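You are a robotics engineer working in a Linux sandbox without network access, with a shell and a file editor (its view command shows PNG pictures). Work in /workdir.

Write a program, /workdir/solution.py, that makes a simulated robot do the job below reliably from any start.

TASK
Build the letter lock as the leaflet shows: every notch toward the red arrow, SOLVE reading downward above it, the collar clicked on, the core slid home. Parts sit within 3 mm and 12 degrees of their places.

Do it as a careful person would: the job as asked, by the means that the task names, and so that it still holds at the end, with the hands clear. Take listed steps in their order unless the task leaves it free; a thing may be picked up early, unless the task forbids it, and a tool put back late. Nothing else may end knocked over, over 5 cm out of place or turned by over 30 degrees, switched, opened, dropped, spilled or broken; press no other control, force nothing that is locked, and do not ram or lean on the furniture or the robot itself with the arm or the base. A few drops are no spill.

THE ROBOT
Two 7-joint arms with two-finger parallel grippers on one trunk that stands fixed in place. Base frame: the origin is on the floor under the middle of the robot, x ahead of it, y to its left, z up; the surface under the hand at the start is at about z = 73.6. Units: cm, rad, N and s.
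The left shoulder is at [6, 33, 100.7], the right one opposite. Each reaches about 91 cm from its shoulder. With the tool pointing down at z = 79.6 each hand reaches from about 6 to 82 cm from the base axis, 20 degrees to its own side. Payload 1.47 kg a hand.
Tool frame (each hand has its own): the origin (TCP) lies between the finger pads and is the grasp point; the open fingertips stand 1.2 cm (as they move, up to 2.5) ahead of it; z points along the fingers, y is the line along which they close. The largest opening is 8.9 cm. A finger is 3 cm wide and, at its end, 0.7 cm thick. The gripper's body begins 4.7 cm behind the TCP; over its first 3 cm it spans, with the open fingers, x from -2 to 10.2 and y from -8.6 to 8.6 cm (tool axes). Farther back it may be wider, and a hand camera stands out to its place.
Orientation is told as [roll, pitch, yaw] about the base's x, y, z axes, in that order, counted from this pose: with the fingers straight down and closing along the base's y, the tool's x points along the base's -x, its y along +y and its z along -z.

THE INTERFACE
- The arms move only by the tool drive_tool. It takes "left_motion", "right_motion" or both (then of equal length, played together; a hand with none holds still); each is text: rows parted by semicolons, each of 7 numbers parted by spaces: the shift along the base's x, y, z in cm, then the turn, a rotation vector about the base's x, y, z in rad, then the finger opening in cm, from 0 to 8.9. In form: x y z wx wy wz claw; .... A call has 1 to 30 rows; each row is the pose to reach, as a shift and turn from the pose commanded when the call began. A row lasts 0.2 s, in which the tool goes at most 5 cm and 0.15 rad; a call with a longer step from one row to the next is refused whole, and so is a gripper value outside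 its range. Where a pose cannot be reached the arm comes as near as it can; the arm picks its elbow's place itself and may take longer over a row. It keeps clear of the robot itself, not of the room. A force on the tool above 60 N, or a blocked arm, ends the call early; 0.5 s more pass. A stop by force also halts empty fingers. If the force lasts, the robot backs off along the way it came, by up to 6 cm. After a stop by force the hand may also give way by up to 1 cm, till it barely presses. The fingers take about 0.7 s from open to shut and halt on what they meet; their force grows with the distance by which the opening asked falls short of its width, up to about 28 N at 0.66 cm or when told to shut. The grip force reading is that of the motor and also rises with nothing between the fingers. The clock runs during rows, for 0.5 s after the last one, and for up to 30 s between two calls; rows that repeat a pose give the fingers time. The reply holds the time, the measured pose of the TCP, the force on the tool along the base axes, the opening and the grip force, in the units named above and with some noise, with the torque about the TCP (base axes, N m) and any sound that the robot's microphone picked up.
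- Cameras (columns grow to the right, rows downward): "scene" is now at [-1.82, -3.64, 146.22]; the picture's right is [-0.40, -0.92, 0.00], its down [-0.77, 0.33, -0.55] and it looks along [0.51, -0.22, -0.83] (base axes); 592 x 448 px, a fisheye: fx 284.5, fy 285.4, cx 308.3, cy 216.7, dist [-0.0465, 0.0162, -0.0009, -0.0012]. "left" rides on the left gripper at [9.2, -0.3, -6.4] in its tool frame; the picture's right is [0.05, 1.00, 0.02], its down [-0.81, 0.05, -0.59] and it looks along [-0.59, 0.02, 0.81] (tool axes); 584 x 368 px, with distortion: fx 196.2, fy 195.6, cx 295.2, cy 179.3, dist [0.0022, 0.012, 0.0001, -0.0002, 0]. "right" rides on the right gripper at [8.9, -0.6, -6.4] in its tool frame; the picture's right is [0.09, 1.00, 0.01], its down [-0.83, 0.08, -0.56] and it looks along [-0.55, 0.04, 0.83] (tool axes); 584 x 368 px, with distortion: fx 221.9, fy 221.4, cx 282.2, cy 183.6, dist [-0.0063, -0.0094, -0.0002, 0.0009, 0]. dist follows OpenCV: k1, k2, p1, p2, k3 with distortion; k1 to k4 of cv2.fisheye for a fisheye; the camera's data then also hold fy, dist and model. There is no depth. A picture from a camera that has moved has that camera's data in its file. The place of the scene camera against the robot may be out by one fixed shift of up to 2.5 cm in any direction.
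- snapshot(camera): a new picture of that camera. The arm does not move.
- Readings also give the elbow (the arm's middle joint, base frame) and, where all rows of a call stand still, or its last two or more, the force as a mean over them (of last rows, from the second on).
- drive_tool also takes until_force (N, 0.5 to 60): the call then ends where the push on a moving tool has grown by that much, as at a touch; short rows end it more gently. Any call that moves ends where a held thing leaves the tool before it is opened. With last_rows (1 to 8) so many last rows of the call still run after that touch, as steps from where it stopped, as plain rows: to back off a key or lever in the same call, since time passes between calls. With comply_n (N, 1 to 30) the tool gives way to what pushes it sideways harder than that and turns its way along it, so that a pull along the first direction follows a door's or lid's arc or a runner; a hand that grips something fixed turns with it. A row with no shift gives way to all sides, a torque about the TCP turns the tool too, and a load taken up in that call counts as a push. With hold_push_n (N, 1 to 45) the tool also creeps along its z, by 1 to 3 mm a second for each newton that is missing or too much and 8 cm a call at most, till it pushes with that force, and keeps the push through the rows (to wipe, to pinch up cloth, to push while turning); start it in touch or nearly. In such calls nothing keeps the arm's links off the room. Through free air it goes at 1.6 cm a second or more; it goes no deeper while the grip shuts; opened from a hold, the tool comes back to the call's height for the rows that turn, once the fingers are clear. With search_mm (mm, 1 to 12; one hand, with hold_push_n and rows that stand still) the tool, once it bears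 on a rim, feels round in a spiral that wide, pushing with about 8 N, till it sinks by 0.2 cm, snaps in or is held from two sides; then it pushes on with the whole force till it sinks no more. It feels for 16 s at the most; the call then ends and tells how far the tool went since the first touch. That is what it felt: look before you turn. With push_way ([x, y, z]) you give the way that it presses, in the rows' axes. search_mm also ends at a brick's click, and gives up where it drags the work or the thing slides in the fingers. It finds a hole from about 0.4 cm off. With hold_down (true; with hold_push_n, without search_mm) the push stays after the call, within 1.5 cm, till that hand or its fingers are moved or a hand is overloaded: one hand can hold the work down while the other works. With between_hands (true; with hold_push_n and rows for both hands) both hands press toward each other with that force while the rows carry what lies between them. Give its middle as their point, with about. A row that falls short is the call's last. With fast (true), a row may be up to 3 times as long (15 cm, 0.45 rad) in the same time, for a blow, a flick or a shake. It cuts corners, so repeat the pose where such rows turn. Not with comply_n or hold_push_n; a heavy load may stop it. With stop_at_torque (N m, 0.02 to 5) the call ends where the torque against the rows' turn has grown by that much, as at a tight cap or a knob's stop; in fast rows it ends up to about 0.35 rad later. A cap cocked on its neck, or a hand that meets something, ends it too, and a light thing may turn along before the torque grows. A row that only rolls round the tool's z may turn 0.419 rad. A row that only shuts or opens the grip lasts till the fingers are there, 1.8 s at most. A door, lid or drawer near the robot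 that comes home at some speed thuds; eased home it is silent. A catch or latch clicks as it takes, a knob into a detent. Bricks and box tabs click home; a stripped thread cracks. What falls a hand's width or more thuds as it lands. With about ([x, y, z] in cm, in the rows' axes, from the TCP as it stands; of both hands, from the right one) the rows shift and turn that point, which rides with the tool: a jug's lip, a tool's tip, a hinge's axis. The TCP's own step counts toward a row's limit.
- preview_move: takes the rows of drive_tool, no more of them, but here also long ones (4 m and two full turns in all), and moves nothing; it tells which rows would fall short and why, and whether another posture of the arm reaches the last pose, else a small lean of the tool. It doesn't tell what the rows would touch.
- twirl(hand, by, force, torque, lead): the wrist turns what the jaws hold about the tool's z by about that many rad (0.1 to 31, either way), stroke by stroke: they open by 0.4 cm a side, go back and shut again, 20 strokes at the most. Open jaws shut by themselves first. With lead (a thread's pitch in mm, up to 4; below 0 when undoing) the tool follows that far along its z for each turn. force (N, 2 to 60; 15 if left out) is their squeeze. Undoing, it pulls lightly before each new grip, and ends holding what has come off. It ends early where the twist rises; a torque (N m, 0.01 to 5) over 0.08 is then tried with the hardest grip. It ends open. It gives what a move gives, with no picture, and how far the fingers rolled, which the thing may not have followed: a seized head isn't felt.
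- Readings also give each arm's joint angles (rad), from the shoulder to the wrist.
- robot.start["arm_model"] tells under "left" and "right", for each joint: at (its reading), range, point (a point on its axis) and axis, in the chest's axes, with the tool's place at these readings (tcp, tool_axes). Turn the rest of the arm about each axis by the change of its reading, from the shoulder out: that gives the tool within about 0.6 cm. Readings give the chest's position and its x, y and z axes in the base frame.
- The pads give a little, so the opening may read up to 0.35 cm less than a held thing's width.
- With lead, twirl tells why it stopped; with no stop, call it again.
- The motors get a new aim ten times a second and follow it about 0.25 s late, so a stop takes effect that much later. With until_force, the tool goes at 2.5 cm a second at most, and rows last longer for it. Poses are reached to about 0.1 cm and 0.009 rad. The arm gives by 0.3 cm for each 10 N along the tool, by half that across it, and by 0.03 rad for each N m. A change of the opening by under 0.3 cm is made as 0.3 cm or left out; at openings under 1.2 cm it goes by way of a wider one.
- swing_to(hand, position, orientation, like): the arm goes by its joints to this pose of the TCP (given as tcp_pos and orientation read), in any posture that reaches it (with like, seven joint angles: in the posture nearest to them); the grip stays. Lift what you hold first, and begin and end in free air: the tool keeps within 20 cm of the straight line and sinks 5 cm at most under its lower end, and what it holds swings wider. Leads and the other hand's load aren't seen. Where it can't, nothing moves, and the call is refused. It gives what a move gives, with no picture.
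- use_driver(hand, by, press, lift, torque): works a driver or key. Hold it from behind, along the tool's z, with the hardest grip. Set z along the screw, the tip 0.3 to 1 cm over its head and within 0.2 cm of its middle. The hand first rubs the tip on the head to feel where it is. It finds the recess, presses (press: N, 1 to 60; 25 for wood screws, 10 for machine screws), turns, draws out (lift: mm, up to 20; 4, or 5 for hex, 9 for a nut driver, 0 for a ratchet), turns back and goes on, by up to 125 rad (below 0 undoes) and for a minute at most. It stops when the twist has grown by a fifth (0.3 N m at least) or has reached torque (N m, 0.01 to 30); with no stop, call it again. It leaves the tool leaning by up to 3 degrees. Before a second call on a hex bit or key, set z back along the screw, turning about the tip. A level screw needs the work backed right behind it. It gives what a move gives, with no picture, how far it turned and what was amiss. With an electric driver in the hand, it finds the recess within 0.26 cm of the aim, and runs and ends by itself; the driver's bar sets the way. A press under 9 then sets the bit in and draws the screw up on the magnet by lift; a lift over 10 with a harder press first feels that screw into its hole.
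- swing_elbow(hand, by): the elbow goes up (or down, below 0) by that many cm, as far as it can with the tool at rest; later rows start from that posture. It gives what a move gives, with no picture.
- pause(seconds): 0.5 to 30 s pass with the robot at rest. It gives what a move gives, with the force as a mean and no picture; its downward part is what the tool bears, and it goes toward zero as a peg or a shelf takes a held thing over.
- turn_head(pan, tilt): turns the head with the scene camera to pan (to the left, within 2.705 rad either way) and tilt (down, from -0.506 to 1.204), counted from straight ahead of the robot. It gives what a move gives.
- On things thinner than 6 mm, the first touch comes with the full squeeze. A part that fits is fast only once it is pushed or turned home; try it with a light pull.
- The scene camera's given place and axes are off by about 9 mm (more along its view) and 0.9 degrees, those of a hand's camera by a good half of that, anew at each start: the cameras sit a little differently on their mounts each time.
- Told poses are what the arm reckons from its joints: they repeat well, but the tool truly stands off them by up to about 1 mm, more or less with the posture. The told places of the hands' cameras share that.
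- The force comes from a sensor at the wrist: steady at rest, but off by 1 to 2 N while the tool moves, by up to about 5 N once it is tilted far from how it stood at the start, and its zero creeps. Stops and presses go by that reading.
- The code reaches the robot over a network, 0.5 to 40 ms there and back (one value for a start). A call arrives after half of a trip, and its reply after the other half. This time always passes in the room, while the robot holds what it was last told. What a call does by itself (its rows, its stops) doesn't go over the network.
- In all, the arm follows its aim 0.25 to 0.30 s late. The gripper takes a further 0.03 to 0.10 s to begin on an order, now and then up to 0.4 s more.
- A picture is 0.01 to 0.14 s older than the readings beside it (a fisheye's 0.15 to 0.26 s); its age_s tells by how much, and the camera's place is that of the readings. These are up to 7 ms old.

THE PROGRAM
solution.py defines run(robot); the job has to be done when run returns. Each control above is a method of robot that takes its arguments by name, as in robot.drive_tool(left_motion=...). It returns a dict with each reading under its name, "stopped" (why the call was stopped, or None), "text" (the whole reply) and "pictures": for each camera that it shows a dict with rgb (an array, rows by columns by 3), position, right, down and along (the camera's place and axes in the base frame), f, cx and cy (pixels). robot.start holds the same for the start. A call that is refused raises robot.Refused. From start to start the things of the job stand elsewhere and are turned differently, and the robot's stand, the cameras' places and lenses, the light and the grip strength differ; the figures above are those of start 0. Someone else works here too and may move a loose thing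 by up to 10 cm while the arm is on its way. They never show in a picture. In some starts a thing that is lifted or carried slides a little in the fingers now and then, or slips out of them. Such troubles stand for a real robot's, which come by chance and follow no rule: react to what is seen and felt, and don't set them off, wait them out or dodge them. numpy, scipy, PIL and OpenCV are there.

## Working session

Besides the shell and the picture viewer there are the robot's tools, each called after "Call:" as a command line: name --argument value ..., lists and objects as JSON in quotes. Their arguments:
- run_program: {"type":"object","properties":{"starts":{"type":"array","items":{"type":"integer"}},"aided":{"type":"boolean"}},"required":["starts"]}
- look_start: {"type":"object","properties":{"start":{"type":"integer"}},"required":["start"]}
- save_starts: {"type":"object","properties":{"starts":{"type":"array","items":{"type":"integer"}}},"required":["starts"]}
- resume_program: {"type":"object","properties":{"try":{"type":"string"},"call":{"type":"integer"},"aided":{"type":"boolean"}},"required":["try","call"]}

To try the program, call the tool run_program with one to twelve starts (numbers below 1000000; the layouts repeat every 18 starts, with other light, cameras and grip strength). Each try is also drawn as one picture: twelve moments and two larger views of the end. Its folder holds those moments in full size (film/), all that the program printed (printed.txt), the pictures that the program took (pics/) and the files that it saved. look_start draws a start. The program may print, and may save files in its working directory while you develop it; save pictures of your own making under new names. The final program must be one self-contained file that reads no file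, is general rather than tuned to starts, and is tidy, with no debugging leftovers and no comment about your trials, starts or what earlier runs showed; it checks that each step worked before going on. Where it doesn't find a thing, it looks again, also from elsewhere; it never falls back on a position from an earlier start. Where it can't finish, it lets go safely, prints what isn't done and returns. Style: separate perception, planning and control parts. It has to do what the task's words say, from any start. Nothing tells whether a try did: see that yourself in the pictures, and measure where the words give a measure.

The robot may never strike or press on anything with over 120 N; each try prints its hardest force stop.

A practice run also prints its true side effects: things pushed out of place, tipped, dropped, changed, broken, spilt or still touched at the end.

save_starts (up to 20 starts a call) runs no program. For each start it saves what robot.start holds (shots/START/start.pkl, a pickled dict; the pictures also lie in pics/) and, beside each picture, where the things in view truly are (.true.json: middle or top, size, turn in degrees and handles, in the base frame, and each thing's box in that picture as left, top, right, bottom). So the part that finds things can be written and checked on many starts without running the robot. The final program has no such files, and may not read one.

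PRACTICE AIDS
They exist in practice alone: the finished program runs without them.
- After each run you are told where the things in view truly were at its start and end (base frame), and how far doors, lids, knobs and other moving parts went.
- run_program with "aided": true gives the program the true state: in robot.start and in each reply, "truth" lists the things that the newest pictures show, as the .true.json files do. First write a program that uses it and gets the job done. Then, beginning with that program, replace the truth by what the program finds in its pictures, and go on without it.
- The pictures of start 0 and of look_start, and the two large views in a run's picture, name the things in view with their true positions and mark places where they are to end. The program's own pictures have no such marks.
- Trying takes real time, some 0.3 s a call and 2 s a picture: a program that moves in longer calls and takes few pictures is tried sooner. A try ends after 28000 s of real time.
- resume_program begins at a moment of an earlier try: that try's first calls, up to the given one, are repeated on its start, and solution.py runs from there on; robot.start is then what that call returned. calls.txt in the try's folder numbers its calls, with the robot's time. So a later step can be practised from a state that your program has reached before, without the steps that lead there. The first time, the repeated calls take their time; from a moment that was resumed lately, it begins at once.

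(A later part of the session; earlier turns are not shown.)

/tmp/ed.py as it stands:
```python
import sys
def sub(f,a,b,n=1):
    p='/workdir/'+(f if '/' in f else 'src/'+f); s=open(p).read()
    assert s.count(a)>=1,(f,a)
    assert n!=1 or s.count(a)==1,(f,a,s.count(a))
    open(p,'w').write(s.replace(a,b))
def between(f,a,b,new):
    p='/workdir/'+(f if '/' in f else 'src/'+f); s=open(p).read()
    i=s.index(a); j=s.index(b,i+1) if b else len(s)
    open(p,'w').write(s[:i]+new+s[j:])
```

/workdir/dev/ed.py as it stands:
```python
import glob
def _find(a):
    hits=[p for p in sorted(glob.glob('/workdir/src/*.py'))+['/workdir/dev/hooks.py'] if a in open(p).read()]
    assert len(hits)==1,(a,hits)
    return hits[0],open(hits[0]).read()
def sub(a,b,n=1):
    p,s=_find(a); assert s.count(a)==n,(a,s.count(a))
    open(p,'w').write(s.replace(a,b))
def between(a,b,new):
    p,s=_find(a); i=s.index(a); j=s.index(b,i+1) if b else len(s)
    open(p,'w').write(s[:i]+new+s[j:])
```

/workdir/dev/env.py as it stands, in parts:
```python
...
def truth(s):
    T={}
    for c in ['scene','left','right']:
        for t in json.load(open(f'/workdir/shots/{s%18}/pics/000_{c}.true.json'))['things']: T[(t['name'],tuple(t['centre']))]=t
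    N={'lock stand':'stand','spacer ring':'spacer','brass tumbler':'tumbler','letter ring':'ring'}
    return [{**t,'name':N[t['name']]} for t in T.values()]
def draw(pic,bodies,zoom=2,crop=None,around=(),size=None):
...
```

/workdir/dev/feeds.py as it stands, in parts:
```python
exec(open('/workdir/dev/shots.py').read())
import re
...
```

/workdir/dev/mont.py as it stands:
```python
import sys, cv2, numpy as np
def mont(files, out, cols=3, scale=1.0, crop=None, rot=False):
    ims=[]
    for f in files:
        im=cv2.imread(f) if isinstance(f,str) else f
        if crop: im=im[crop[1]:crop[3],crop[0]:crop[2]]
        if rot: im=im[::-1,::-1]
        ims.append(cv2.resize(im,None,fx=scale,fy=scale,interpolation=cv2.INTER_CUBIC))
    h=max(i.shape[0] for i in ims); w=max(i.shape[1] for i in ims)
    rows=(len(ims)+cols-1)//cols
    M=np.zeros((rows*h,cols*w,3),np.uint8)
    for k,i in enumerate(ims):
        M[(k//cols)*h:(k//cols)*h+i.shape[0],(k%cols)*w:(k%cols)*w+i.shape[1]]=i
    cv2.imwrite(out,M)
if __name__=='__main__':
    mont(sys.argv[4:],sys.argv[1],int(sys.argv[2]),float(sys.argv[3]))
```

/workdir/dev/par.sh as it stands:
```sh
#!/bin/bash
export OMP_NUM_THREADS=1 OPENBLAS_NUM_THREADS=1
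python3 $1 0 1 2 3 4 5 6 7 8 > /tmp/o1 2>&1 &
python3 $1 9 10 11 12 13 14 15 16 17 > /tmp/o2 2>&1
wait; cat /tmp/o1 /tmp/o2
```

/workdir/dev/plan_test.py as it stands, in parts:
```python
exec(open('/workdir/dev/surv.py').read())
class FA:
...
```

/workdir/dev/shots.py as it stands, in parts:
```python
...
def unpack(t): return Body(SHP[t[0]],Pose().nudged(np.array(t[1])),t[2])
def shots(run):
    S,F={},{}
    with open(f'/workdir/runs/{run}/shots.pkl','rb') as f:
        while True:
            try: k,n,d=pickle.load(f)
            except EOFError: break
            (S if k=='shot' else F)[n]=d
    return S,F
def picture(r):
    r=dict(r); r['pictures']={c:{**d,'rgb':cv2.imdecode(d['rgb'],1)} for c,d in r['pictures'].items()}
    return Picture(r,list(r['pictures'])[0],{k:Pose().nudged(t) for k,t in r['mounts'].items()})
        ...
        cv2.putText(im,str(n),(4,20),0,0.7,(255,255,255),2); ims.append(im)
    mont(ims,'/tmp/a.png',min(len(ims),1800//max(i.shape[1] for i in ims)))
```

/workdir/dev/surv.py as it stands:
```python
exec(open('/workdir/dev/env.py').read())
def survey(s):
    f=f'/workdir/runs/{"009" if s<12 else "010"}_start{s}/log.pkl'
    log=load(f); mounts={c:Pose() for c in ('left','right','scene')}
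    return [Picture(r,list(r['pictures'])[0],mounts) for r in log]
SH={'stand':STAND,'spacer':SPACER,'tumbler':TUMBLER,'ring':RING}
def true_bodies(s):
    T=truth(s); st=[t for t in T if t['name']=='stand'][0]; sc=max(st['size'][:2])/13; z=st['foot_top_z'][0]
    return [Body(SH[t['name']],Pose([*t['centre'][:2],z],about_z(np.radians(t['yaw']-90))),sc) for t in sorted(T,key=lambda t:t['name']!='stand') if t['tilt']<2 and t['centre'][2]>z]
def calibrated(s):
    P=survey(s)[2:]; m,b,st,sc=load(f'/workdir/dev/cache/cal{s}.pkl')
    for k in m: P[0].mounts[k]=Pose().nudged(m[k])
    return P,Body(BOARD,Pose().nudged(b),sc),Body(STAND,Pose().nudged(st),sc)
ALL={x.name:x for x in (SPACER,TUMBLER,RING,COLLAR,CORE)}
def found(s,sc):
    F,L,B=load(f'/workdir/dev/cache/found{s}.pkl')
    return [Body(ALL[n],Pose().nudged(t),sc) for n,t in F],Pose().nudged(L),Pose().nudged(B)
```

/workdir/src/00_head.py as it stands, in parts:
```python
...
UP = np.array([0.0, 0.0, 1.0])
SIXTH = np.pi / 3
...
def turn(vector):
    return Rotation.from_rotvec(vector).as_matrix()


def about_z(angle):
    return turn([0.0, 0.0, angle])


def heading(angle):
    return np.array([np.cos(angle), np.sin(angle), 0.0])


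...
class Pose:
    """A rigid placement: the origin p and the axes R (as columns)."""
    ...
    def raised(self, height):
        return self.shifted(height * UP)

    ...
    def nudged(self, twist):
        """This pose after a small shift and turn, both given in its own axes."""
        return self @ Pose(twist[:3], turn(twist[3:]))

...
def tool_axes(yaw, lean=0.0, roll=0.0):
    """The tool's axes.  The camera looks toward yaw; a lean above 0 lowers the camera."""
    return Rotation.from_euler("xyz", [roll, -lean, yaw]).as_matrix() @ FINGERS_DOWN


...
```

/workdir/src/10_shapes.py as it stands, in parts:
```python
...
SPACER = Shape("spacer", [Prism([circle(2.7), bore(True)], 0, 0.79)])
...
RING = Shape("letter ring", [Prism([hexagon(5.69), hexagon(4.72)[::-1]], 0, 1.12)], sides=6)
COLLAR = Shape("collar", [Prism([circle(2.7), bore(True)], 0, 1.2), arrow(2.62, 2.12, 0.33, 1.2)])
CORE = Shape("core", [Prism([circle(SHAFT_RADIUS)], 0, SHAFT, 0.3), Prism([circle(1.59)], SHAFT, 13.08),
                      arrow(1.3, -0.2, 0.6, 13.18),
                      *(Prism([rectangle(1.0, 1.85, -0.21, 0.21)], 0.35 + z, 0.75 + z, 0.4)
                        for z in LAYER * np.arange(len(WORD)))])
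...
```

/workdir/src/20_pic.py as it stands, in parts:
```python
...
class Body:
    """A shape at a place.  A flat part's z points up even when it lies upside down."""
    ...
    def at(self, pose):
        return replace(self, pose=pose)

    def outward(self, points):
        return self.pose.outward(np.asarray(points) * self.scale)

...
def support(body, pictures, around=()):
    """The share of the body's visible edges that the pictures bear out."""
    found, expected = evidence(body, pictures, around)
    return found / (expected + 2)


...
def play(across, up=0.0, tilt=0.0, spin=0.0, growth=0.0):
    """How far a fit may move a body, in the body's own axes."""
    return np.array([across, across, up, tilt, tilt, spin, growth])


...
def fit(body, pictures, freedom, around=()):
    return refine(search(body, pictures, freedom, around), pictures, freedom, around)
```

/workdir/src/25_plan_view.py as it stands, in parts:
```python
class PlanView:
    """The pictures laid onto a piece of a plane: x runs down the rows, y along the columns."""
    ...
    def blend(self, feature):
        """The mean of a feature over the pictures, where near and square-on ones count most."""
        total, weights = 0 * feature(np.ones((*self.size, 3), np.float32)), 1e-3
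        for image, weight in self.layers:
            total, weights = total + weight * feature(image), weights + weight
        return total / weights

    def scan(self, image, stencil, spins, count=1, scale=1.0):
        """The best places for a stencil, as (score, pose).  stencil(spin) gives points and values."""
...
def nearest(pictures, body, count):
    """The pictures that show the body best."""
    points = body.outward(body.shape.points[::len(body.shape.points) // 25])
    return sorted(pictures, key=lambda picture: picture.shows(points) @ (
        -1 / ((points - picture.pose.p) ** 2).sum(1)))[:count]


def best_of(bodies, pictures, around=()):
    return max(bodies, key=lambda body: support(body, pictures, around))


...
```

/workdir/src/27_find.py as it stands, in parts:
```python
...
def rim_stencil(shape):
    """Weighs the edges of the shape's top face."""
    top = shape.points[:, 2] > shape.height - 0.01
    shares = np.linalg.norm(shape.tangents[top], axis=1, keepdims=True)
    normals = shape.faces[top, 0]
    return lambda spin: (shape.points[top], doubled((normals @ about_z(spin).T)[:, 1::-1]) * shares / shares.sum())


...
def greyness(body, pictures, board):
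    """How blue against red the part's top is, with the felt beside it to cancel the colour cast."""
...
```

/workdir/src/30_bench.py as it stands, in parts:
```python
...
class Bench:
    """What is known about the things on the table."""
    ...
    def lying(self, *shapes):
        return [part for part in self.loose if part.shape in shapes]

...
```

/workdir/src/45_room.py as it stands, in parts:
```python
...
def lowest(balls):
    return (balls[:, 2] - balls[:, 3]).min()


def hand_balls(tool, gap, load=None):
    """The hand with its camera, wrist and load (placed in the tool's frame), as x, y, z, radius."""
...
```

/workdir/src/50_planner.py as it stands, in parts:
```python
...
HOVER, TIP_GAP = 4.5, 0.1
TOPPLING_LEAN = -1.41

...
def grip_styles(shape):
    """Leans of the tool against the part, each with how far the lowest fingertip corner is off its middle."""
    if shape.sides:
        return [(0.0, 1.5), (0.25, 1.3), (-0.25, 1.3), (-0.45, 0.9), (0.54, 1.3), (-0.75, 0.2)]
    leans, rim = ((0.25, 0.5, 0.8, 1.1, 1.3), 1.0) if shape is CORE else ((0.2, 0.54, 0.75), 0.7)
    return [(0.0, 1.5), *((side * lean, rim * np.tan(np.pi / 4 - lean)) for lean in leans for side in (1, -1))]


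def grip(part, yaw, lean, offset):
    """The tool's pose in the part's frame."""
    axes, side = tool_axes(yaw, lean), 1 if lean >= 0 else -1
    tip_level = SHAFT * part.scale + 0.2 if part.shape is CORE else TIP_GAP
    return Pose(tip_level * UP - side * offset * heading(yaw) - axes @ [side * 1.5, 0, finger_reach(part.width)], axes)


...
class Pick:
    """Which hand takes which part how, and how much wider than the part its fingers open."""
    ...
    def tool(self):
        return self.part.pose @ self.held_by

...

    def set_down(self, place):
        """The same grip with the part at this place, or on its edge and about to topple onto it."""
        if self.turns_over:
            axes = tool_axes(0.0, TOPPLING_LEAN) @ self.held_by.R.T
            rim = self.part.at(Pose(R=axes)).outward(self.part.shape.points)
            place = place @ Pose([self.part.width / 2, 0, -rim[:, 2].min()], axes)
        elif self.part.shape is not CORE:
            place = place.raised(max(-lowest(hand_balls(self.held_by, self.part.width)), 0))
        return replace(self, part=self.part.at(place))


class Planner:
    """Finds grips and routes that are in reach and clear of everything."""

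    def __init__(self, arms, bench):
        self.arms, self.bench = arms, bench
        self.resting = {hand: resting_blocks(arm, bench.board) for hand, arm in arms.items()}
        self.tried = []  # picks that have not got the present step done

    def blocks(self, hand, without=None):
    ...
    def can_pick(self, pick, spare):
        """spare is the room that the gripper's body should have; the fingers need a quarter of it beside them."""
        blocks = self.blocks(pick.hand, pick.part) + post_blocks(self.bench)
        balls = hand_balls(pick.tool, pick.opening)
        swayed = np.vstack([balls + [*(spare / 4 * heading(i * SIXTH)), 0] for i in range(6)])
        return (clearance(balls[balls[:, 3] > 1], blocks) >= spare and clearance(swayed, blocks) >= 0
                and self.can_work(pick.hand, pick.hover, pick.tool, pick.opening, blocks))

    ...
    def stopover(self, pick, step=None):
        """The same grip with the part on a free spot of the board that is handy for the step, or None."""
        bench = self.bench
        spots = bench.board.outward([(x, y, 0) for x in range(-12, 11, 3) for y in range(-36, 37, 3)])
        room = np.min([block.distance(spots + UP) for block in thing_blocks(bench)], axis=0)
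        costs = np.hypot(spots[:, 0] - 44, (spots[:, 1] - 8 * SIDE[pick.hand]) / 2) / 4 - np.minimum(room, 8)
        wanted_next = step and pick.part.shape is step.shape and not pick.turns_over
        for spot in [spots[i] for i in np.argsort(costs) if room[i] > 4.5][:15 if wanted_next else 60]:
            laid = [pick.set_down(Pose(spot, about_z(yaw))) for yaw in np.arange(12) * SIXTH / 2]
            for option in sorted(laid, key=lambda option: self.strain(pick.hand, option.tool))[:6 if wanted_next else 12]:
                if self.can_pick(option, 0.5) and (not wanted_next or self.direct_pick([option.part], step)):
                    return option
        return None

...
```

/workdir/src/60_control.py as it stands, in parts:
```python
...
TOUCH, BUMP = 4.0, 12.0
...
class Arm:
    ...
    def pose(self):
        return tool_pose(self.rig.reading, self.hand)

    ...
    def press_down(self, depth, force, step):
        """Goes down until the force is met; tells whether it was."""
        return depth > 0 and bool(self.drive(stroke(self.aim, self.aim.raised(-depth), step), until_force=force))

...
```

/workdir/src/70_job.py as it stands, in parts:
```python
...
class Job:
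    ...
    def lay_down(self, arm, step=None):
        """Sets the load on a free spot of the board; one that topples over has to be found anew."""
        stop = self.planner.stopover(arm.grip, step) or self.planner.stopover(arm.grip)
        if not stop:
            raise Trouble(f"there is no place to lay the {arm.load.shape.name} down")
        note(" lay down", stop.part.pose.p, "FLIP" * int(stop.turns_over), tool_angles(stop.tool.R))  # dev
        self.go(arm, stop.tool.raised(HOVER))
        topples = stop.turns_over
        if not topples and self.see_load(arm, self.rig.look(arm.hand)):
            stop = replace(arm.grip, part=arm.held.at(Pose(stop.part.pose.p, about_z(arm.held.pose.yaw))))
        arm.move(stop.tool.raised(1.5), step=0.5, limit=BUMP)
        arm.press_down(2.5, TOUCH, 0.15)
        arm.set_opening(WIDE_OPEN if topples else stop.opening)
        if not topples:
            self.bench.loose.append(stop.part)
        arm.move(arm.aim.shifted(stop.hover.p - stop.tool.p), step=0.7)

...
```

```bash
cd /workdir && time FLIP=1 bash dev/par.sh dev/plan_test.py 2>&1 | cut -c1-330
```

```text
Traceback (most recent call last):
  File "/workdir/dev/plan_test.py", line 42, in <module>
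    t0=time.time(); print(s,*simulate(*setup(s)),'%.0fs'%(time.time()-t0))
                             ~~~~~~~~^^^^^^^^^^^
  File "/workdir/dev/plan_test.py", line 32, in simulate
    sp=pl.stopover(pk,step); go(a,sp.tool.raised(HOVER)); a.load=None; bench.loose.append(sp.part if not sp.turns_over else Body(sp.part.shape,Pose([*(sp.part.pose.p-3*heading(tool_angles(sp.tool.R)[0]))[:2],bench.board.pose.p[2]],about_z(1.0)),bench.scale)); o+='FLIP%d'%(10*tool_angles(sp.tool.R)[0]) if sp.turns_over else ''; o
                                  ^^^^^^^
AttributeError: 'NoneType' object has no attribute 'tool'
Traceback (most recent call last):
  File "/workdir/dev/plan_test.py", line 42, in <module>
    t0=time.time(); print(s,*simulate(*setup(s)),'%.0fs'%(time.time()-t0))
                             ~~~~~~~~^^^^^^^^^^^
  File "/workdir/dev/plan_test.py", line 32, in simulate
    sp=pl.stopover(pk,step); go(a,sp.tool.raised(HOVER)); a.load=None; bench.loose.append(sp.part if not sp.turns_over else Body(sp.part.shape,Pose([*(sp.part.pose.p-3*heading(tool_angles(sp.tool.R)[0]))[:2],bench.board.pose.p[2]],about_z(1.0)),bench.scale)); o+='FLIP%d'%(10*tool_angles(sp.tool.R)[0]) if sp.turns_over else ''; o
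                                  ^^^^^^^
AttributeError: 'NoneType' object has no attribute 'tool'
real	0m9.796s
user	0m18.418s
sys	0m0.090s
```

```bash
cd /workdir && cat > /tmp/t.py <<'E'
exec(open('/workdir/dev/env.py').read())
for sh in (RING,COLLAR):
  for lean,off in [x for x in grip_styles(sh) if x[0]>0.45]+[(0.75,0.2),(0.75,-0.5),(0.54,0),(0.54,-1),(0.65,0)]:
    part=Body(sh,Pose(),0.93,True); pk=Pick(part,'left',grip(part,np.pi/2,lean,off))
    B=hand_balls(pk.tool,pk.opening); print(sh.name,lean,round(off,2),'pick: camera clear %.2f'%lowest(B[B[:,3]>1]),end=' | ')
    for TOPPLING_LEAN in (-1.41,-1.3,-1.2):
        o=pk.set_down(Pose()); B=hand_balls(o.tool,o.opening)
        print('%.2f: tip %.2f corner %.2f balls %.2f'%(TOPPLING_LEAN,o.part.pose.tilt-np.pi/2,o.tool.outward([-5.6,0,-8.2])[2],lowest(B[B[:,3]>1])),end=' | ')
    print()
E
python3 /tmp/t.py; grep -h -A0 FLIP runs/017*/log.txt
```

```text
letter ring 0.54 1.3 pick: camera clear 2.04 | -1.41: tip 0.38 corner -0.99 balls -1.26 | -1.30: tip 0.27 corner 0.35 balls 0.16 | -1.20: tip 0.17 corner 1.57 balls 1.43 | 
letter ring 0.75 0.2 pick: camera clear -0.56 | -1.41: tip 0.59 corner -2.16 balls -2.43 | -1.30: tip 0.48 corner -0.79 balls -0.99 | -1.20: tip 0.38 corner 0.47 balls 0.33 | 
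letter ring 0.75 -0.5 pick: camera clear -0.56 | -1.41: tip 0.59 corner -2.75 balls -3.01 | -1.30: tip 0.48 corner -1.41 balls -1.61 | -1.20: tip 0.38 corner -0.18 balls -0.32 | 
letter ring 0.54 0 pick: camera clear 2.04 | -1.41: tip 0.38 corner -2.20 balls -2.47 | -1.30: tip 0.27 corner -0.90 balls -1.10 | -1.20: tip 0.17 corner 0.28 balls 0.15 | 
letter ring 0.54 -1 pick: camera clear 2.04 | -1.41: tip 0.38 corner -3.13 balls -3.40 | -1.30: tip 0.27 corner -1.87 balls -2.06 | -1.20: tip 0.17 corner -0.70 balls -0.84 | 
letter ring 0.65 0 pick: camera clear 0.69 | -1.41: tip 0.49 corner -2.25 balls -2.52 | -1.30: tip 0.38 corner -0.92 balls -1.11 | -1.20: tip 0.28 corner 0.30 balls 0.17 | 
collar 0.54 0.18 pick: camera clear 2.08 | -1.41: tip 0.38 corner -2.48 balls -2.75 | -1.30: tip 0.27 corner -1.21 balls -1.40 | -1.20: tip 0.17 corner -0.04 balls -0.17 | 
collar 0.75 0.02 pick: camera clear -0.53 | -1.41: tip 0.59 corner -2.68 balls -2.94 | -1.30: tip 0.48 corner -1.35 balls -1.54 | -1.20: tip 0.38 corner -0.13 balls -0.26 | 
collar 0.75 0.2 pick: camera clear -0.53 | -1.41: tip 0.59 corner -2.53 balls -2.80 | -1.30: tip 0.48 corner -1.19 balls -1.38 | -1.20: tip 0.38 corner 0.04 balls -0.10 | 
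collar 0.75 -0.5 pick: camera clear -0.53 | -1.41: tip 0.59 corner -3.11 balls -3.38 | -1.30: tip 0.48 corner -1.81 balls -2.01 | -1.20: tip 0.38 corner -0.61 balls -0.75 | 
collar 0.54 0 pick: camera clear 2.08 | -1.41: tip 0.38 corner -2.64 balls -2.91 | -1.30: tip 0.27 corner -1.38 balls -1.57 | -1.20: tip 0.17 corner -0.21 balls -0.35 | 
collar 0.54 -1 pick: camera clear 2.08 | -1.41: tip 0.38 corner -3.57 balls -3.84 | -1.30: tip 0.27 corner -2.34 balls -2.53 | -1.20: tip 0.17 corner -1.20 balls -1.33 | 
collar 0.65 0 pick: camera clear 0.73 | -1.41: tip 0.49 corner -2.65 balls -2.92 | -1.30: tip 0.38 corner -1.36 balls -1.55 | -1.20: tip 0.28 corner -0.16 balls -0.30 | 
[56]  lay down [ 37.886 -16.719  79.626] FLIP [ 2.094 -1.41   0.   ]
--
[83]  lay down [ 36.679 -19.049  79.168] FLIP [-3.142 -1.41   0.   ]
--
[56]  lay down [ 45.539 -31.758  78.805] FLIP [-1.047 -1.41  -0.   ]
--
[56]  lay down [38.568 10.092 78.663] FLIP [ 3.142 -1.41   0.   ]
--
[77]  lay down [ 50.396 -50.33   78.19 ] FLIP [-2.094 -1.41  -0.   ]
--
[56]  lay down [41.806 17.726 79.762] FLIP [ 3.142 -1.41   0.   ]
```

```bash
cd /workdir && python3 - <<'E'
exec(open('dev/ed.py').read())
between("    def set_down(self, place):","class Planner:",'''    def set_down(self, place):
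        """The same grip with the part at this place, or on its edge and about to topple onto it."""
        pose = place
        if self.turns_over:
            axes = tool_axes(0.0, TOPPLING_LEAN) @ self.held_by.R.T
            rim = self.part.at(Pose(R=axes)).outward(self.part.shape.points)
            pose = place @ Pose([self.part.width / 2, 0, -rim[:, 2].min()], axes)
        overhang = place.p[2] - lowest(hand_balls(pose @ self.held_by, self.part.width))
        return replace(self, part=self.part.at(pose.raised(max(overhang, 0))))


''')
sub("TOPPLING_LEAN = -1.41","TOPPLING_LEAN = -1.38")
sub("if self.can_pick(option, 0.5) and (","if self.can_pick(option, 0.1 if pick.turns_over else 0.5) and (")
sub("arm.press_down(2.5, TOUCH, 0.15)","arm.press_down(1.5 if topples else 2.5, TOUCH, 0.15)")
E
time FLIP=1 bash dev/par.sh dev/plan_test.py 2>&1 | sed -E 's/ [lr]-?[0-9]+ / /g; s/ [lr]-?[0-9]+ / /g;s/ [lr]-?[0-9]+ / /g' | cut -c1-330
```

```text
0 r0 r5FLIP26(letter ring->[42. -6.]) r5FLIP26(letter ring->[42. -6.]) r5FLIP26(collar->[42. -6.]) 13s
1 l0 r5FLIP-15(letter ring->[ 45. -12.]) r5FLIP-15(letter ring->[ 45. -12.]) r5FLIP-15(collar->[ 45. -12.]) 15s
2 l0 r5FLIP-15(letter ring->[ 43. -17.]) r5FLIP-15(letter ring->[ 43. -17.]) l5FLIP15(collar->[46. 20.]) 14s
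3 l0 r5FLIP-10(letter ring->[49.  7.]) r5FLIP-15(letter ring->[ 41. -21.]) r5FLIP-15(collar->[ 41. -21.]) 17s
4 l0 r5FLIP-15(letter ring->[47. -6.]) r5FLIP-15(letter ring->[47. -6.]) l5FLIP15(collar->[45. 11.]) 15s
5 r0 r5FLIP26(letter ring->[40. -6.]) r5FLIP26(letter ring->[40. -6.]) r5FLIP26(collar->[40. -6.]) 14s
6 l0 r5FLIP-5(letter ring->[ 47. -20.]) r5FLIP-10(letter ring->[ 46. -16.]) r5FLIP-15(collar->[ 44. -16.]) 15s
7 r0 r5FLIP26(letter ring->[40. -0.]) r5FLIP26(letter ring->[40. -0.]) r5FLIP26(collar->[43.  0.]) 14s
8 r5FLIP26(letter ring->[44.  1.]) l-2 l-5(tumbler->[44.  9.]) r5FLIP26(letter ring->[44.  1.]) r5FLIP26(collar->[44.  1.]) 18s
9 l0 r5FLIP-10(letter ring->[ 44. -20.]) r5FLIP-15(letter ring->[ 43. -21.]) r0(core->[ 43. -18.]) r5FLIP20(collar->[52. -2.]) 15s
10 l0 r5FLIP-15(letter ring->[ 42. -18.]) r5FLIP-15(letter ring->[ 45. -17.]) r5FLIP-15(collar->[ 45. -17.]) 14s
11 l0 r5FLIP-15(letter ring->[ 44. -10.]) r5FLIP-15(letter ring->[ 44. -10.]) l5FLIP10(collar->[48. 24.]) 17s
12 r0 r5FLIP26(letter ring->[38.  2.]) r5FLIP26(letter ring->[38.  2.]) r5FLIP26(collar->[41.  1.]) 16s
13 l0 r5FLIP-15(letter ring->[45. -9.]) r5FLIP-15(letter ring->[45. -9.]) l5FLIP-26(collar->[39. -2.]) 15s
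14 r0 r5FLIP-15(letter ring->[ 46. -20.]) r5FLIP-15(letter ring->[ 46. -20.]) l5FLIP-26(collar->[44. 11.]) 14s
15 l0 r5FLIP31(letter ring->[37.  5.]) r5FLIP31(letter ring->[37.  5.]) r5FLIP31(collar->[37.  5.]) l-13(core->[45.  9.]) 17s
16 l0 r5FLIP-10(letter ring->[ 45. -17.]) r5FLIP-15(letter ring->[ 44. -17.]) l5FLIP15(collar->[45. 20.]) 17s
17 l0 r5FLIP26(letter ring->[42. -2.]) r5FLIP26(letter ring->[42. -2.]) r5FLIP26(collar->[42. -2.]) 16s
real	2m21.069s
user	4m34.551s
sys	0m0.281s
```

```bash
cd /workdir && cat > dev/drops.py <<'E'
exec(open('/workdir/dev/shots.py').read())
import ast
NM={'spacer ring':'spacer','brass tumbler':'tumbler','letter ring':'letter ring','lock collar':'collar','toothed core':'core'}
def bench_of(s): return Bench(unpack(s["board"]), unpack(s["stand"]), Pose().nudged(np.array(s["leaflet"])), Pose().nudged(np.array(s["box"])), [unpack(x) for x in s["loose"]], [unpack(x) for x in s["mounted"]])
def surveys(run):
    S,F=shots(run); out=[]
    for l in open(f'/workdir/runs/{run}/states.txt'):
        n,c,s=ast.literal_eval(l); ks=[k for k in sorted(S) if c-42<k<=c]
        T={}
        for k in ks:
            for t in S[k].get('truth') or []:
                if t['name'] in NM and not any(np.linalg.norm(np.subtract(o['centre'],t['centre']))<0.3 and o['name']==NM[t['name']] for o in T.values()): T[len(T)]={**t,'name':NM[t['name']]}
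        out.append((c,[picture(S[k]) for k in ks],bench_of(s),list(T.values())))
    return out
def compare(loose,T):
    miss=[];used=[]
    for t in T:
        m=[b for b in loose if b.shape.name==t['name'] and np.linalg.norm(b.pose.outward(b.height/2*UP)-t['centre'])<(0.4 if t['name']!='core' else 0.8) and min(abs(np.degrees(b.pose.tilt)-t['tilt']),abs(180-np.degrees(b.pose.tilt)-t['tilt']))<7]
        if m: used.append(m[0])
        else: miss.append(t)
    names={t['name'] for t in T}
    return miss,[b for b in loose if b not in used and b.shape.name in names]
RUNS=[f'018_start{s}' for s in (0,4,6,7,11,13)]
E
cat > /tmp/t.py <<'E'
exec(open('/workdir/dev/drops.py').read())
for run in RUNS:
    for c,P,b,T in surveys(run):
        miss,extra=compare(b.loose,T); z=b.board.pose.p[2]
        print(run,c,len(P),'truth',len(T),'found',len(b.loose),[t['name'] for t in T if t['name'] in('core','collar')],[round(x.pose.tilt,2) for x in b.lying(CORE)])
        for t in miss: print('   MISS',t['name'],np.array(t['centre'])-[0,0,z],t['tilt'],'stand d %.1f'%np.linalg.norm(t['centre'][:2]-b.stand.pose.p[:2]))
        for x in extra: print('   extra',x.shape.name,(x.pose.outward(x.height/2*UP)-[0,0,z]).round(1),round(np.degrees(x.pose.tilt)))
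E
python3 /tmp/t.py
```

```text
018_start0 46 14 truth 15 found 17 [] [np.float64(0.0)]
018_start0 142 14 truth 15 found 16 [] [np.float64(0.0)]
   MISS spacer [54.7   -1.6    0.302] 0 stand d 23.0
   MISS tumbler [ 42.8   -10.8     0.902] 12 stand d 10.7
   extra tumbler [ 42.6 -11.    0.6] 0
018_start0 227 14 truth 15 found 15 [] [np.float64(0.0)]
   MISS spacer [ 44.9   -13.      1.102] 18 stand d 8.7
   MISS spacer [54.7   -1.6    0.302] 0 stand d 23.0
   MISS letter ring [ 51.7   -33.9     1.102] 167 stand d 15.0
   extra letter ring [ 51.9 -33.9   0.6] 0
018_start0 312 14 truth 15 found 14 [] [np.float64(0.0)]
   MISS spacer [ 44.9   -13.      1.002] 18 stand d 8.7
   MISS letter ring [ 47.8   -35.3     1.602] 156 stand d 14.5
   MISS spacer [ 39.9   -35.5     1.102] 19 stand d 14.3
   MISS spacer [54.7   -1.6    0.302] 0 stand d 23.0
   MISS letter ring [ 52.1   -33.7     1.102] 166 stand d 15.1
   extra letter ring [ 47.8 -35.2   0.5] 0
   extra letter ring [ 52.1 -33.7   0.5] 0
018_start0 402 14 truth 15 found 14 [] [np.float64(1.53)]
   MISS spacer [ 44.6   -13.      1.002] 18 stand d 8.6
   MISS spacer [ 51.5   -13.9     0.302] 0 stand d 11.3
   MISS letter ring [ 47.8   -35.3     1.502] 156 stand d 14.6
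   MISS spacer [ 39.7   -35.2     1.002] 18 stand d 14.1
   MISS letter ring [ 52.1   -33.7     1.102] 165 stand d 15.1
   extra letter ring [ 47.8 -35.3   0.6] 0
   extra letter ring [ 52.1 -33.7   0.6] 0
018_start4 46 14 truth 15 found 17 [] [np.float64(0.0)]
018_start4 145 14 truth 15 found 17 [] [np.float64(0.0)]
018_start4 234 14 truth 15 found 15 [] [np.float64(0.0)]
   MISS spacer [40.4   11.4    0.833] 13 stand d 16.0
   MISS letter ring [ 48.6   -11.7     1.033] 13 stand d 19.5
   MISS tumbler [32.2    4.     2.533] 0 stand d 6.0
   extra letter ring [ 48.7 -11.8   0.5] 0
018_start4 320 14 truth 15 found 15 [] [np.float64(0.0)]
   MISS spacer [40.4   11.4    0.833] 13 stand d 16.0
   MISS letter ring [ 48.6   -11.7     1.033] 13 stand d 19.5
   MISS tumbler [32.2    4.     2.533] 0 stand d 6.0
   extra letter ring [ 48.7 -11.8   0.5] 0
018_start4 413 14 truth 15 found 13 [] [np.float64(0.0)]
   MISS spacer [39.6    8.1    0.233] 180 stand d 12.8
   MISS spacer [40.2   11.1    0.833] 13 stand d 15.6
   MISS tumbler [38.9    0.1    1.733] 145 stand d 7.5
   MISS letter ring [ 48.6   -11.7     1.033] 13 stand d 19.5
   MISS spacer [46.7    0.5    0.233] 0 stand d 15.2
   MISS tumbler [32.2    4.     2.533] 0 stand d 6.0
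   extra letter ring [ 48.7 -11.7   0.5] 0
   extra spacer [40.1 11.1  0.4] 0
018_start6 46 14 truth 15 found 17 [] [np.float64(0.0)]
018_start6 142 14 truth 15 found 17 [] [np.float64(0.0)]
   MISS letter ring [46.2   -1.6    1.877] 152 stand d 8.8
   MISS tumbler [46.5   11.3    1.777] 144 stand d 8.8
   extra tumbler [46.7 11.2  0.6] 0
   extra letter ring [46.2 -1.6  0.6] 0
018_start6 234 14 truth 0 found 15 [] [np.float64(0.0)]
018_start6 317 14 truth 0 found 16 [] [np.float64(0.0)]
018_start6 413 14 truth 0 found 15 [] []
018_start7 46 14 truth 15 found 17 [] [np.float64(0.0)]
018_start7 143 14 truth 15 found 16 [] [np.float64(0.0)]
   MISS spacer [ 48.4   -23.2     1.365] 152 stand d 10.2
018_start7 223 13 truth 15 found 15 [] [np.float64(0.0)]
   MISS spacer [ 48.4   -23.2     1.365] 152 stand d 10.2
   MISS tumbler [ 52.7   -11.8     2.465] 0 stand d 5.6
018_start7 306 14 truth 15 found 15 [] [np.float64(0.0)]
   MISS spacer [ 48.4   -23.2     1.365] 152 stand d 10.2
   MISS tumbler [ 52.7   -11.8     2.465] 0 stand d 5.5
018_start7 400 14 truth 15 found 15 [] [np.float64(1.52)]
   MISS spacer [ 47.    -22.7     0.265] 180 stand d 11.0
   MISS spacer [ 48.1   -23.7     0.965] 180 stand d 10.8
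   MISS tumbler [ 52.6   -11.9     2.465] 0 stand d 5.5
   MISS letter ring [ 60.5   -22.5     1.765] 27 stand d 7.7
   extra letter ring [ 60.6 -22.5   0.5] 0
   extra spacer [ 48.  -23.8   0.4] 0
018_start11 46 14 truth 15 found 17 [] [np.float64(0.0)]
018_start11 142 14 truth 15 found 16 [] [np.float64(0.0)]
   MISS spacer [47.1   16.8    1.459] 163 stand d 9.6
018_start11 221 14 truth 15 found 16 [] [np.float64(0.0)]
   MISS spacer [46.8   16.5    1.359] 154 stand d 9.5
018_start11 300 14 truth 15 found 15 [] [np.float64(0.0)]
   MISS spacer [46.7   16.5    1.259] 155 stand d 9.4
   MISS letter ring [47.2   -0.7    1.659] 156 stand d 8.5
   MISS spacer [44.1   13.1    2.359] 180 stand d 5.8
   extra letter ring [47.2 -0.8  0.5] 0
018_start11 393 14 truth 15 found 14 [] [np.float64(1.54)]
   MISS spacer [46.6   16.2    1.259] 157 stand d 9.1
   MISS letter ring [47.2   -0.7    1.659] 156 stand d 8.5
   MISS spacer [43.3   13.7    2.259] 157 stand d 6.5
   MISS spacer [44.9   18.3    1.859] 41 stand d 11.0
   extra letter ring [47.1 -0.7  0.5] 0
018_start13 46 14 truth 15 found 17 [] [np.float64(0.0)]
018_start13 143 14 truth 15 found 15 [] [np.float64(0.0)]
   MISS letter ring [ 27.3   -10.1   -74.877] 0 stand d 33.5
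   MISS tumbler [57.2   19.8    1.823] 141 stand d 9.0
018_start13 225 14 truth 15 found 15 [] [np.float64(0.0)]
   MISS letter ring [ 27.3   -10.1   -74.877] 0 stand d 33.5
   MISS tumbler [57.2   19.9    1.823] 141 stand d 9.1
018_start13 307 14 truth 15 found 15 [] [np.float64(0.0)]
   MISS letter ring [ 27.3   -10.1   -74.877] 0 stand d 33.5
   MISS tumbler [57.2   19.9    1.823] 141 stand d 9.1
018_start13 407 14 truth 15 found 14 [] [np.float64(1.5)]
   MISS tumbler [52.2   13.6   13.423] 59 stand d 1.2
   MISS letter ring [ 27.3   -10.1   -74.877] 0 stand d 33.5
   MISS tumbler [57.2   19.8    1.823] 141 stand d 9.0
```

```bash
cd /workdir && cat > /tmp/t.py <<'E'
exec(open('/workdir/dev/drops.py').read())
ims=[];seen=[]
for run in RUNS:
    for c,P,b,T in surveys(run):
        miss,extra=compare(b.loose,T); z=b.board.pose.p[2]
        for t in miss:
            if t['centre'][2]<50 or any(r==run and np.linalg.norm(np.subtract(t['centre'],o))<0.7 for r,o in seen): continue
            seen.append((run,t['centre']))
            body=Body(SHP[t['name']],Pose(t['centre']),b.scale*2); p=nearest(P,body,1)[0]
            im=draw(p,[],crop=body,size=250); cv2.putText(im,f"{run[9:]}:{c} {t['name'][:3]} {t['tilt']}",(3,14),0,0.5,(255,255,255),1); ims.append(im)
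mont(ims,'/tmp/a.png',7)
exec(open('/workdir/dev/surv.py').read())
for s in range(18):
    P,b,st=calibrated(s); F,L,B=found(s,b.scale)
    print(s,np.sort([greyness(x,P,b) for x in F if x.shape in(SPACER,COLLAR)]).round(2))
E
python3 /tmp/t.py
```

```text
0 [-0.91 -0.86 -0.61 -0.57 -0.48 -0.02]
1 [-0.68 -0.63 -0.62 -0.51 -0.5  -0.12]
2 [-0.72 -0.69 -0.66 -0.64 -0.62 -0.04]
3 [-0.91 -0.88 -0.82 -0.78 -0.76 -0.05]
4 [-0.72 -0.72 -0.62 -0.6  -0.59 -0.11]
5 [-0.64 -0.63 -0.62 -0.59 -0.58 -0.1 ]
6 [-0.39 -0.39 -0.36 -0.33 -0.33 -0.17]
7 [-0.94 -0.71 -0.69 -0.66 -0.62  0.02]
8 [-0.57 -0.55 -0.54 -0.53 -0.49 -0.12]
9 [-0.83 -0.67 -0.57 -0.54 -0.41  0.1 ]
10 [-0.66 -0.61 -0.54 -0.53 -0.52 -0.24]
11 [-0.73 -0.65 -0.58 -0.58 -0.49 -0.07]
12 [-0.61 -0.6  -0.56 -0.48 -0.4  -0.04]
13 [-0.64 -0.62 -0.62 -0.57 -0.4  -0.01]
14 [-0.98 -0.86 -0.72 -0.63 -0.59 -0.12]
15 [-0.8  -0.78 -0.69 -0.6  -0.52 -0.16]
16 [-1.22 -1.13 -0.92 -0.84 -0.74  0.02]
17 [-0.71 -0.68 -0.67 -0.67 -0.56 -0.02]
```

View /tmp/a.png

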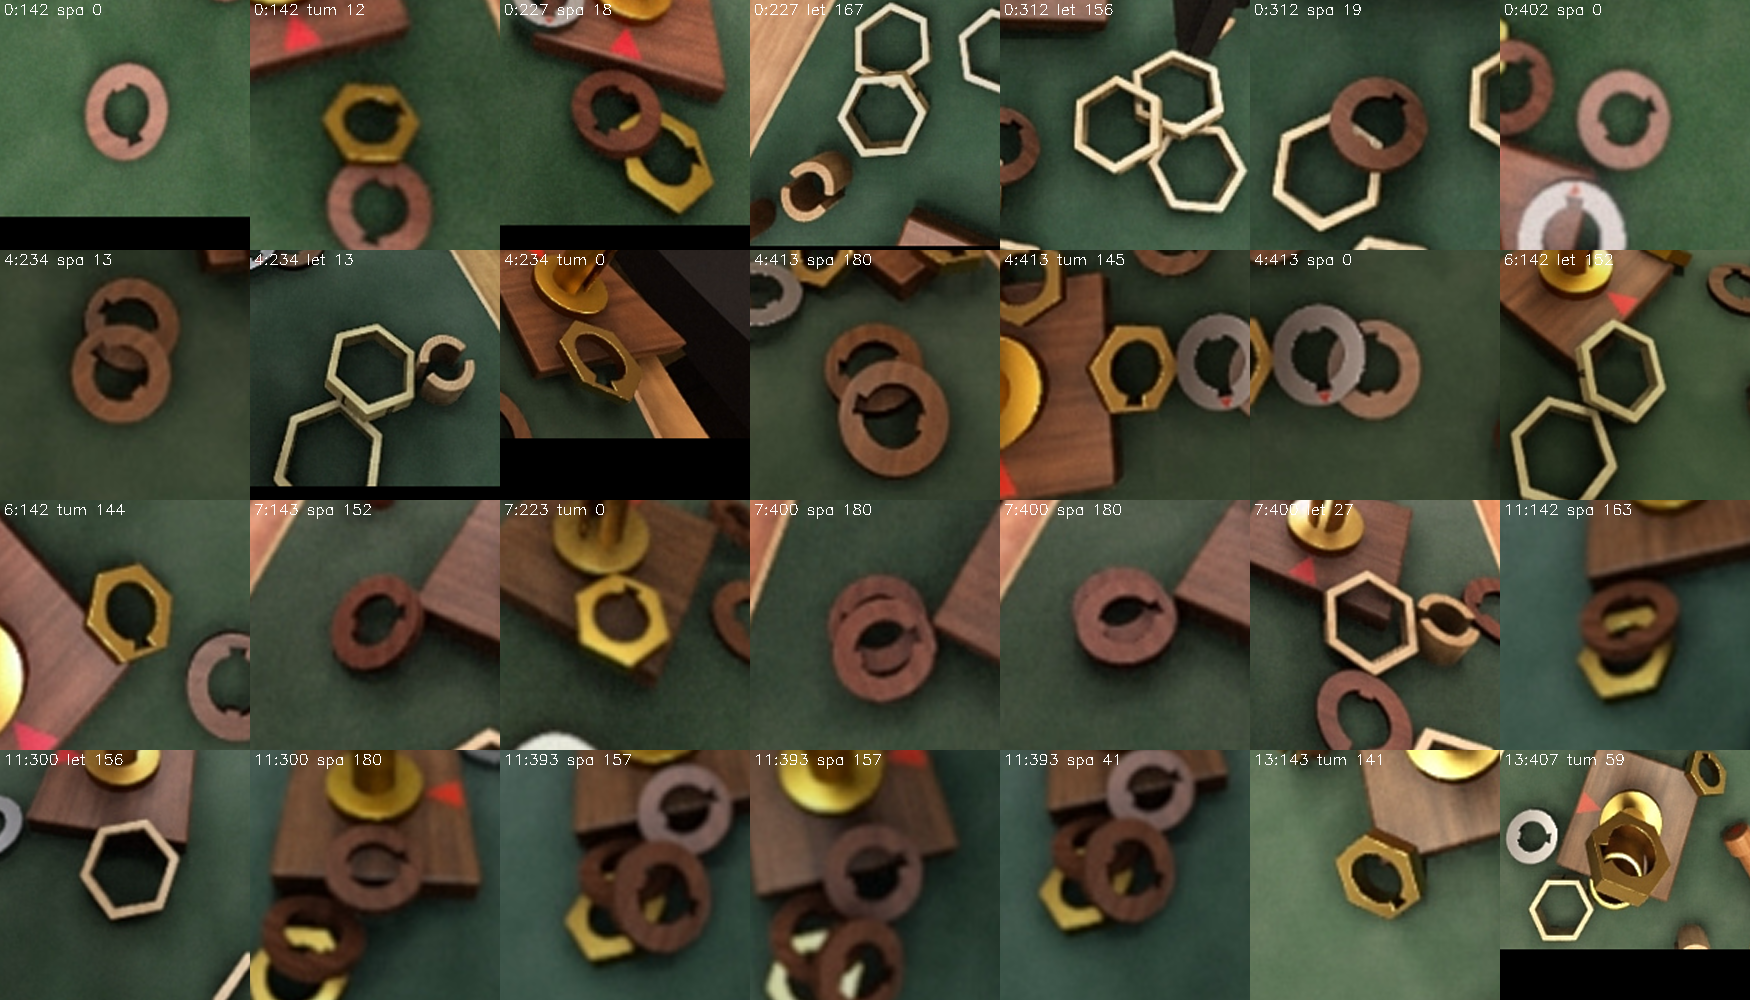

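```bash
cd /workdir
cat > /tmp/t.py <<'E'
exec(open('/workdir/dev/drops.py').read())
def tipped(body, views, around):
    starts=[Pose(body.top, turn(0.35*heading(i*SIXTH))@about_z(body.pose.yaw))@Pose(-body.height*UP) for i in range(6)]
    best=best_of([fit(body.at(p),views,play(0.4,0.4,0.2,0.15),around) for p in starts],views,around)
    return fit(best,views,play(0.25,0.3,0.15,0.12),around)
seen=[]
for run in sys.argv[1:]:
    run='018_start'+run
    for c,P,b,T in surveys(run):
        miss,extra=compare(b.loose,T); z=b.board.pose.p[2]
        for t in miss:
            if t['centre'][2]<50 or any(r==run and np.linalg.norm(np.subtract(t['centre'],o))<0.7 for r,o in seen): continue
            seen.append((run,t['centre'])); sh=SHP[t['name']]; o=f"{run[9:]}:{c} {t['name'][:3]} {t['tilt']:3} z{t['centre'][2]-z:.1f}"
            for h in (1.15,1.7,2.3,3.1):
                v=PlanView(P,Pose([*t['centre'][:2],z+h*b.scale]),(6,6),7); s,pose=v.scan(v.blend(edginess),rim_stencil(sh),np.arange(0,SIXTH,.105) if sh.sides else [0.],1,b.scale)[0]
                body=Body(sh,pose@Pose(-sh.height*b.scale*UP),b.scale); V=nearest(P,body,3); t0=time.time(); f=tipped(body,V,[b.stand])
                o+=' | %.2f d%.1f > %.2f d%.1f t%2d'%(s,np.linalg.norm(pose.p[:2]-t['centre'][:2]),support(f,V,[b.stand]),np.linalg.norm(f.pose.outward(f.height/2*UP)-t['centre']),np.degrees(f.pose.tilt))
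            print(o,'%.1fs'%(time.time()-t0))
E
export OMP_NUM_THREADS=1 OPENBLAS_NUM_THREADS=1; python3 /tmp/t.py 0 4 > /tmp/o1 & python3 /tmp/t.py 6 7 11 13 > /tmp/o2; wait; cat /tmp/o1 /tmp/o2
```

```text
0:142 spa   0 z0.3 | 0.54 d0.1 > 0.55 d0.1 t 1 | 0.35 d0.2 > 0.55 d0.1 t 1 | 0.27 d0.4 > 0.55 d0.1 t 1 | 0.20 d0.2 > 0.54 d0.2 t 4 0.3s
0:142 tum  12 z0.9 | 0.37 d0.1 > 0.50 d0.1 t 9 | 0.44 d0.2 > 0.50 d0.1 t 9 | 0.32 d0.1 > 0.50 d0.1 t 9 | 0.22 d0.2 > 0.50 d0.2 t 9 0.3s
0:227 spa  18 z1.1 | 0.35 d0.1 > 0.45 d0.1 t17 | 0.33 d0.1 > 0.45 d0.1 t17 | 0.28 d0.3 > 0.46 d0.1 t17 | 0.19 d0.4 > 0.45 d0.1 t17 0.3s
0:227 let 167 z1.1 | 0.46 d0.2 > 0.66 d0.2 t13 | 0.51 d0.1 > 0.66 d0.2 t13 | 0.47 d0.1 > 0.66 d0.2 t13 | 0.33 d0.6 > 0.66 d0.2 t13 0.3s
0:312 let 156 z1.6 | 0.37 d0.1 > 0.67 d0.1 t24 | 0.41 d0.1 > 0.67 d0.1 t24 | 0.37 d0.1 > 0.67 d0.1 t24 | 0.30 d0.4 > 0.67 d0.1 t24 0.3s
0:312 spa  19 z1.1 | 0.33 d0.1 > 0.48 d0.1 t19 | 0.31 d0.1 > 0.48 d0.1 t19 | 0.25 d0.2 > 0.48 d0.1 t18 | 0.17 d0.4 > 0.46 d0.1 t19 0.3s
0:402 spa   0 z0.3 | 0.48 d0.1 > 0.57 d0.2 t 1 | 0.32 d0.1 > 0.57 d0.2 t 1 | 0.24 d0.2 > 0.57 d0.2 t 1 | 0.22 d6.0 > 0.53 d6.7 t 1 0.3s
4:234 spa  13 z0.8 | 0.38 d0.1 > 0.58 d0.1 t13 | 0.41 d0.1 > 0.58 d0.1 t13 | 0.33 d0.2 > 0.58 d0.1 t13 | 0.21 d0.4 > 0.58 d0.1 t13 0.3s
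4:234 let  13 z1.0 | 0.52 d0.1 > 0.69 d0.1 t11 | 0.50 d0.1 > 0.69 d0.1 t11 | 0.44 d0.1 > 0.69 d0.1 t11 | 0.28 d0.2 > 0.48 d0.3 t 9 0.3s
4:234 tum   0 z2.5 | 0.15 d1.0 > 0.29 d0.8 t29 | 0.20 d0.8 > 0.31 d0.8 t 6 | 0.29 d0.5 > 0.54 d0.1 t 0 | 0.46 d0.2 > 0.54 d0.1 t 0 0.3s
4:413 spa 180 z0.2 | 0.36 d3.0 > 0.52 d3.1 t12 | 0.37 d3.1 > 0.54 d3.1 t12 | 0.23 d3.0 > 0.54 d3.1 t12 | 0.19 d2.9 > 0.51 d3.1 t12 0.3s
4:413 tum 145 z1.7 | 0.23 d0.1 > 0.50 d0.1 t34 | 0.29 d0.1 > 0.50 d0.2 t34 | 0.28 d0.1 > 0.50 d0.1 t34 | 0.30 d0.5 > 0.50 d0.2 t34 0.3s
4:413 spa   0 z0.2 | 0.29 d3.1 > 0.45 d3.2 t11 | 0.41 d3.1 > 0.45 d3.2 t11 | 0.28 d3.1 > 0.45 d3.2 t11 | 0.16 d3.2 > 0.45 d3.2 t11 0.3s
6:142 let 152 z1.9 | 0.36 d0.1 > 0.45 d0.6 t10 | 0.40 d0.1 > 0.69 d0.1 t28 | 0.34 d0.2 > 0.69 d0.1 t28 | 0.31 d0.2 > 0.69 d0.1 t28 0.3s
6:142 tum 144 z1.8 | 0.32 d0.2 > 0.42 d0.5 t 9 | 0.33 d0.3 > 0.42 d0.4 t10 | 0.30 d0.3 > 0.53 d0.1 t35 | 0.25 d0.5 > 0.53 d0.1 t35 0.3s
7:143 spa 152 z1.4 | 0.27 d0.1 > 0.48 d0.0 t26 | 0.27 d0.1 > 0.48 d0.0 t26 | 0.27 d0.1 > 0.48 d0.0 t26 | 0.20 d0.4 > 0.48 d0.0 t26 0.3s
7:223 tum   0 z2.5 | 0.23 d0.1 > 0.45 d1.3 t16 | 0.31 d0.1 > 0.59 d0.1 t 2 | 0.34 d0.1 > 0.60 d0.1 t 1 | 0.56 d0.1 > 0.59 d0.1 t 2 0.3s
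7:400 spa 180 z0.3 | 0.33 d1.5 > 0.47 d1.7 t 2 | 0.51 d1.6 > 0.47 d1.7 t 2 | 0.28 d1.7 > 0.47 d1.7 t 3 | 0.19 d1.7 > 0.44 d1.8 t 8 0.3s
7:400 spa 180 z1.0 | 0.33 d0.1 > 0.47 d0.1 t 2 | 0.51 d0.1 > 0.47 d0.1 t 2 | 0.29 d0.2 > 0.47 d0.1 t 2 | 0.19 d0.4 > 0.44 d0.3 t10 0.3s
7:400 let  27 z1.8 | 0.30 d0.2 > 0.66 d0.1 t27 | 0.32 d0.1 > 0.66 d0.1 t27 | 0.35 d0.1 > 0.67 d0.1 t27 | 0.31 d0.4 > 0.66 d0.1 t27 0.3s
11:142 spa 163 z1.5 | 0.26 d0.1 > 0.41 d0.1 t14 | 0.34 d0.1 > 0.41 d0.1 t14 | 0.31 d0.1 > 0.41 d0.1 t14 | 0.24 d0.1 > 0.35 d0.4 t11 0.3s
11:300 let 156 z1.7 | 0.35 d0.1 > 0.70 d0.1 t23 | 0.39 d0.1 > 0.70 d0.1 t23 | 0.40 d0.4 > 0.70 d0.1 t23 | 0.37 d0.4 > 0.70 d0.1 t23 0.3s
11:300 spa 180 z2.4 | 0.15 d0.4 > 0.42 d0.1 t 0 | 0.19 d0.4 > 0.42 d0.1 t 0 | 0.22 d0.1 > 0.42 d0.1 t 0 | 0.36 d0.1 > 0.42 d0.1 t 0 0.3s
11:393 spa 157 z1.3 | 0.19 d2.5 > 0.40 d2.8 t41 | 0.19 d2.8 > 0.39 d2.8 t41 | 0.21 d4.1 > 0.45 d4.2 t23 | 0.19 d4.1 > 0.46 d4.2 t23 0.3s
11:393 spa 157 z2.3 | 0.15 d0.4 > 0.45 d0.2 t23 | 0.21 d0.1 > 0.46 d0.2 t23 | 0.26 d0.1 > 0.46 d0.2 t23 | 0.23 d0.1 > 0.45 d0.2 t23 0.3s
11:393 spa  41 z1.9 | 0.19 d0.1 > 0.39 d0.0 t41 | 0.20 d0.1 > 0.39 d0.0 t41 | 0.20 d0.5 > 0.39 d0.0 t41 | 0.18 d0.5 > 0.39 d0.0 t41 0.3s
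13:143 tum 141 z1.8 | 0.22 d0.2 > 0.52 d0.1 t38 | 0.22 d0.1 > 0.52 d0.1 t38 | 0.21 d0.1 > 0.52 d0.1 t38 | 0.23 d0.7 > 0.52 d0.1 t38 0.3s
13:407 tum  59 z13.4 | 0.12 d1.4 > 0.26 d11.9 t37 | 0.13 d1.4 > 0.09 d11.9 t30 | 0.14 d1.3 > 0.27 d12.1 t38 | 0.15 d1.1 > 0.23 d10.9 t25 0.3s
```

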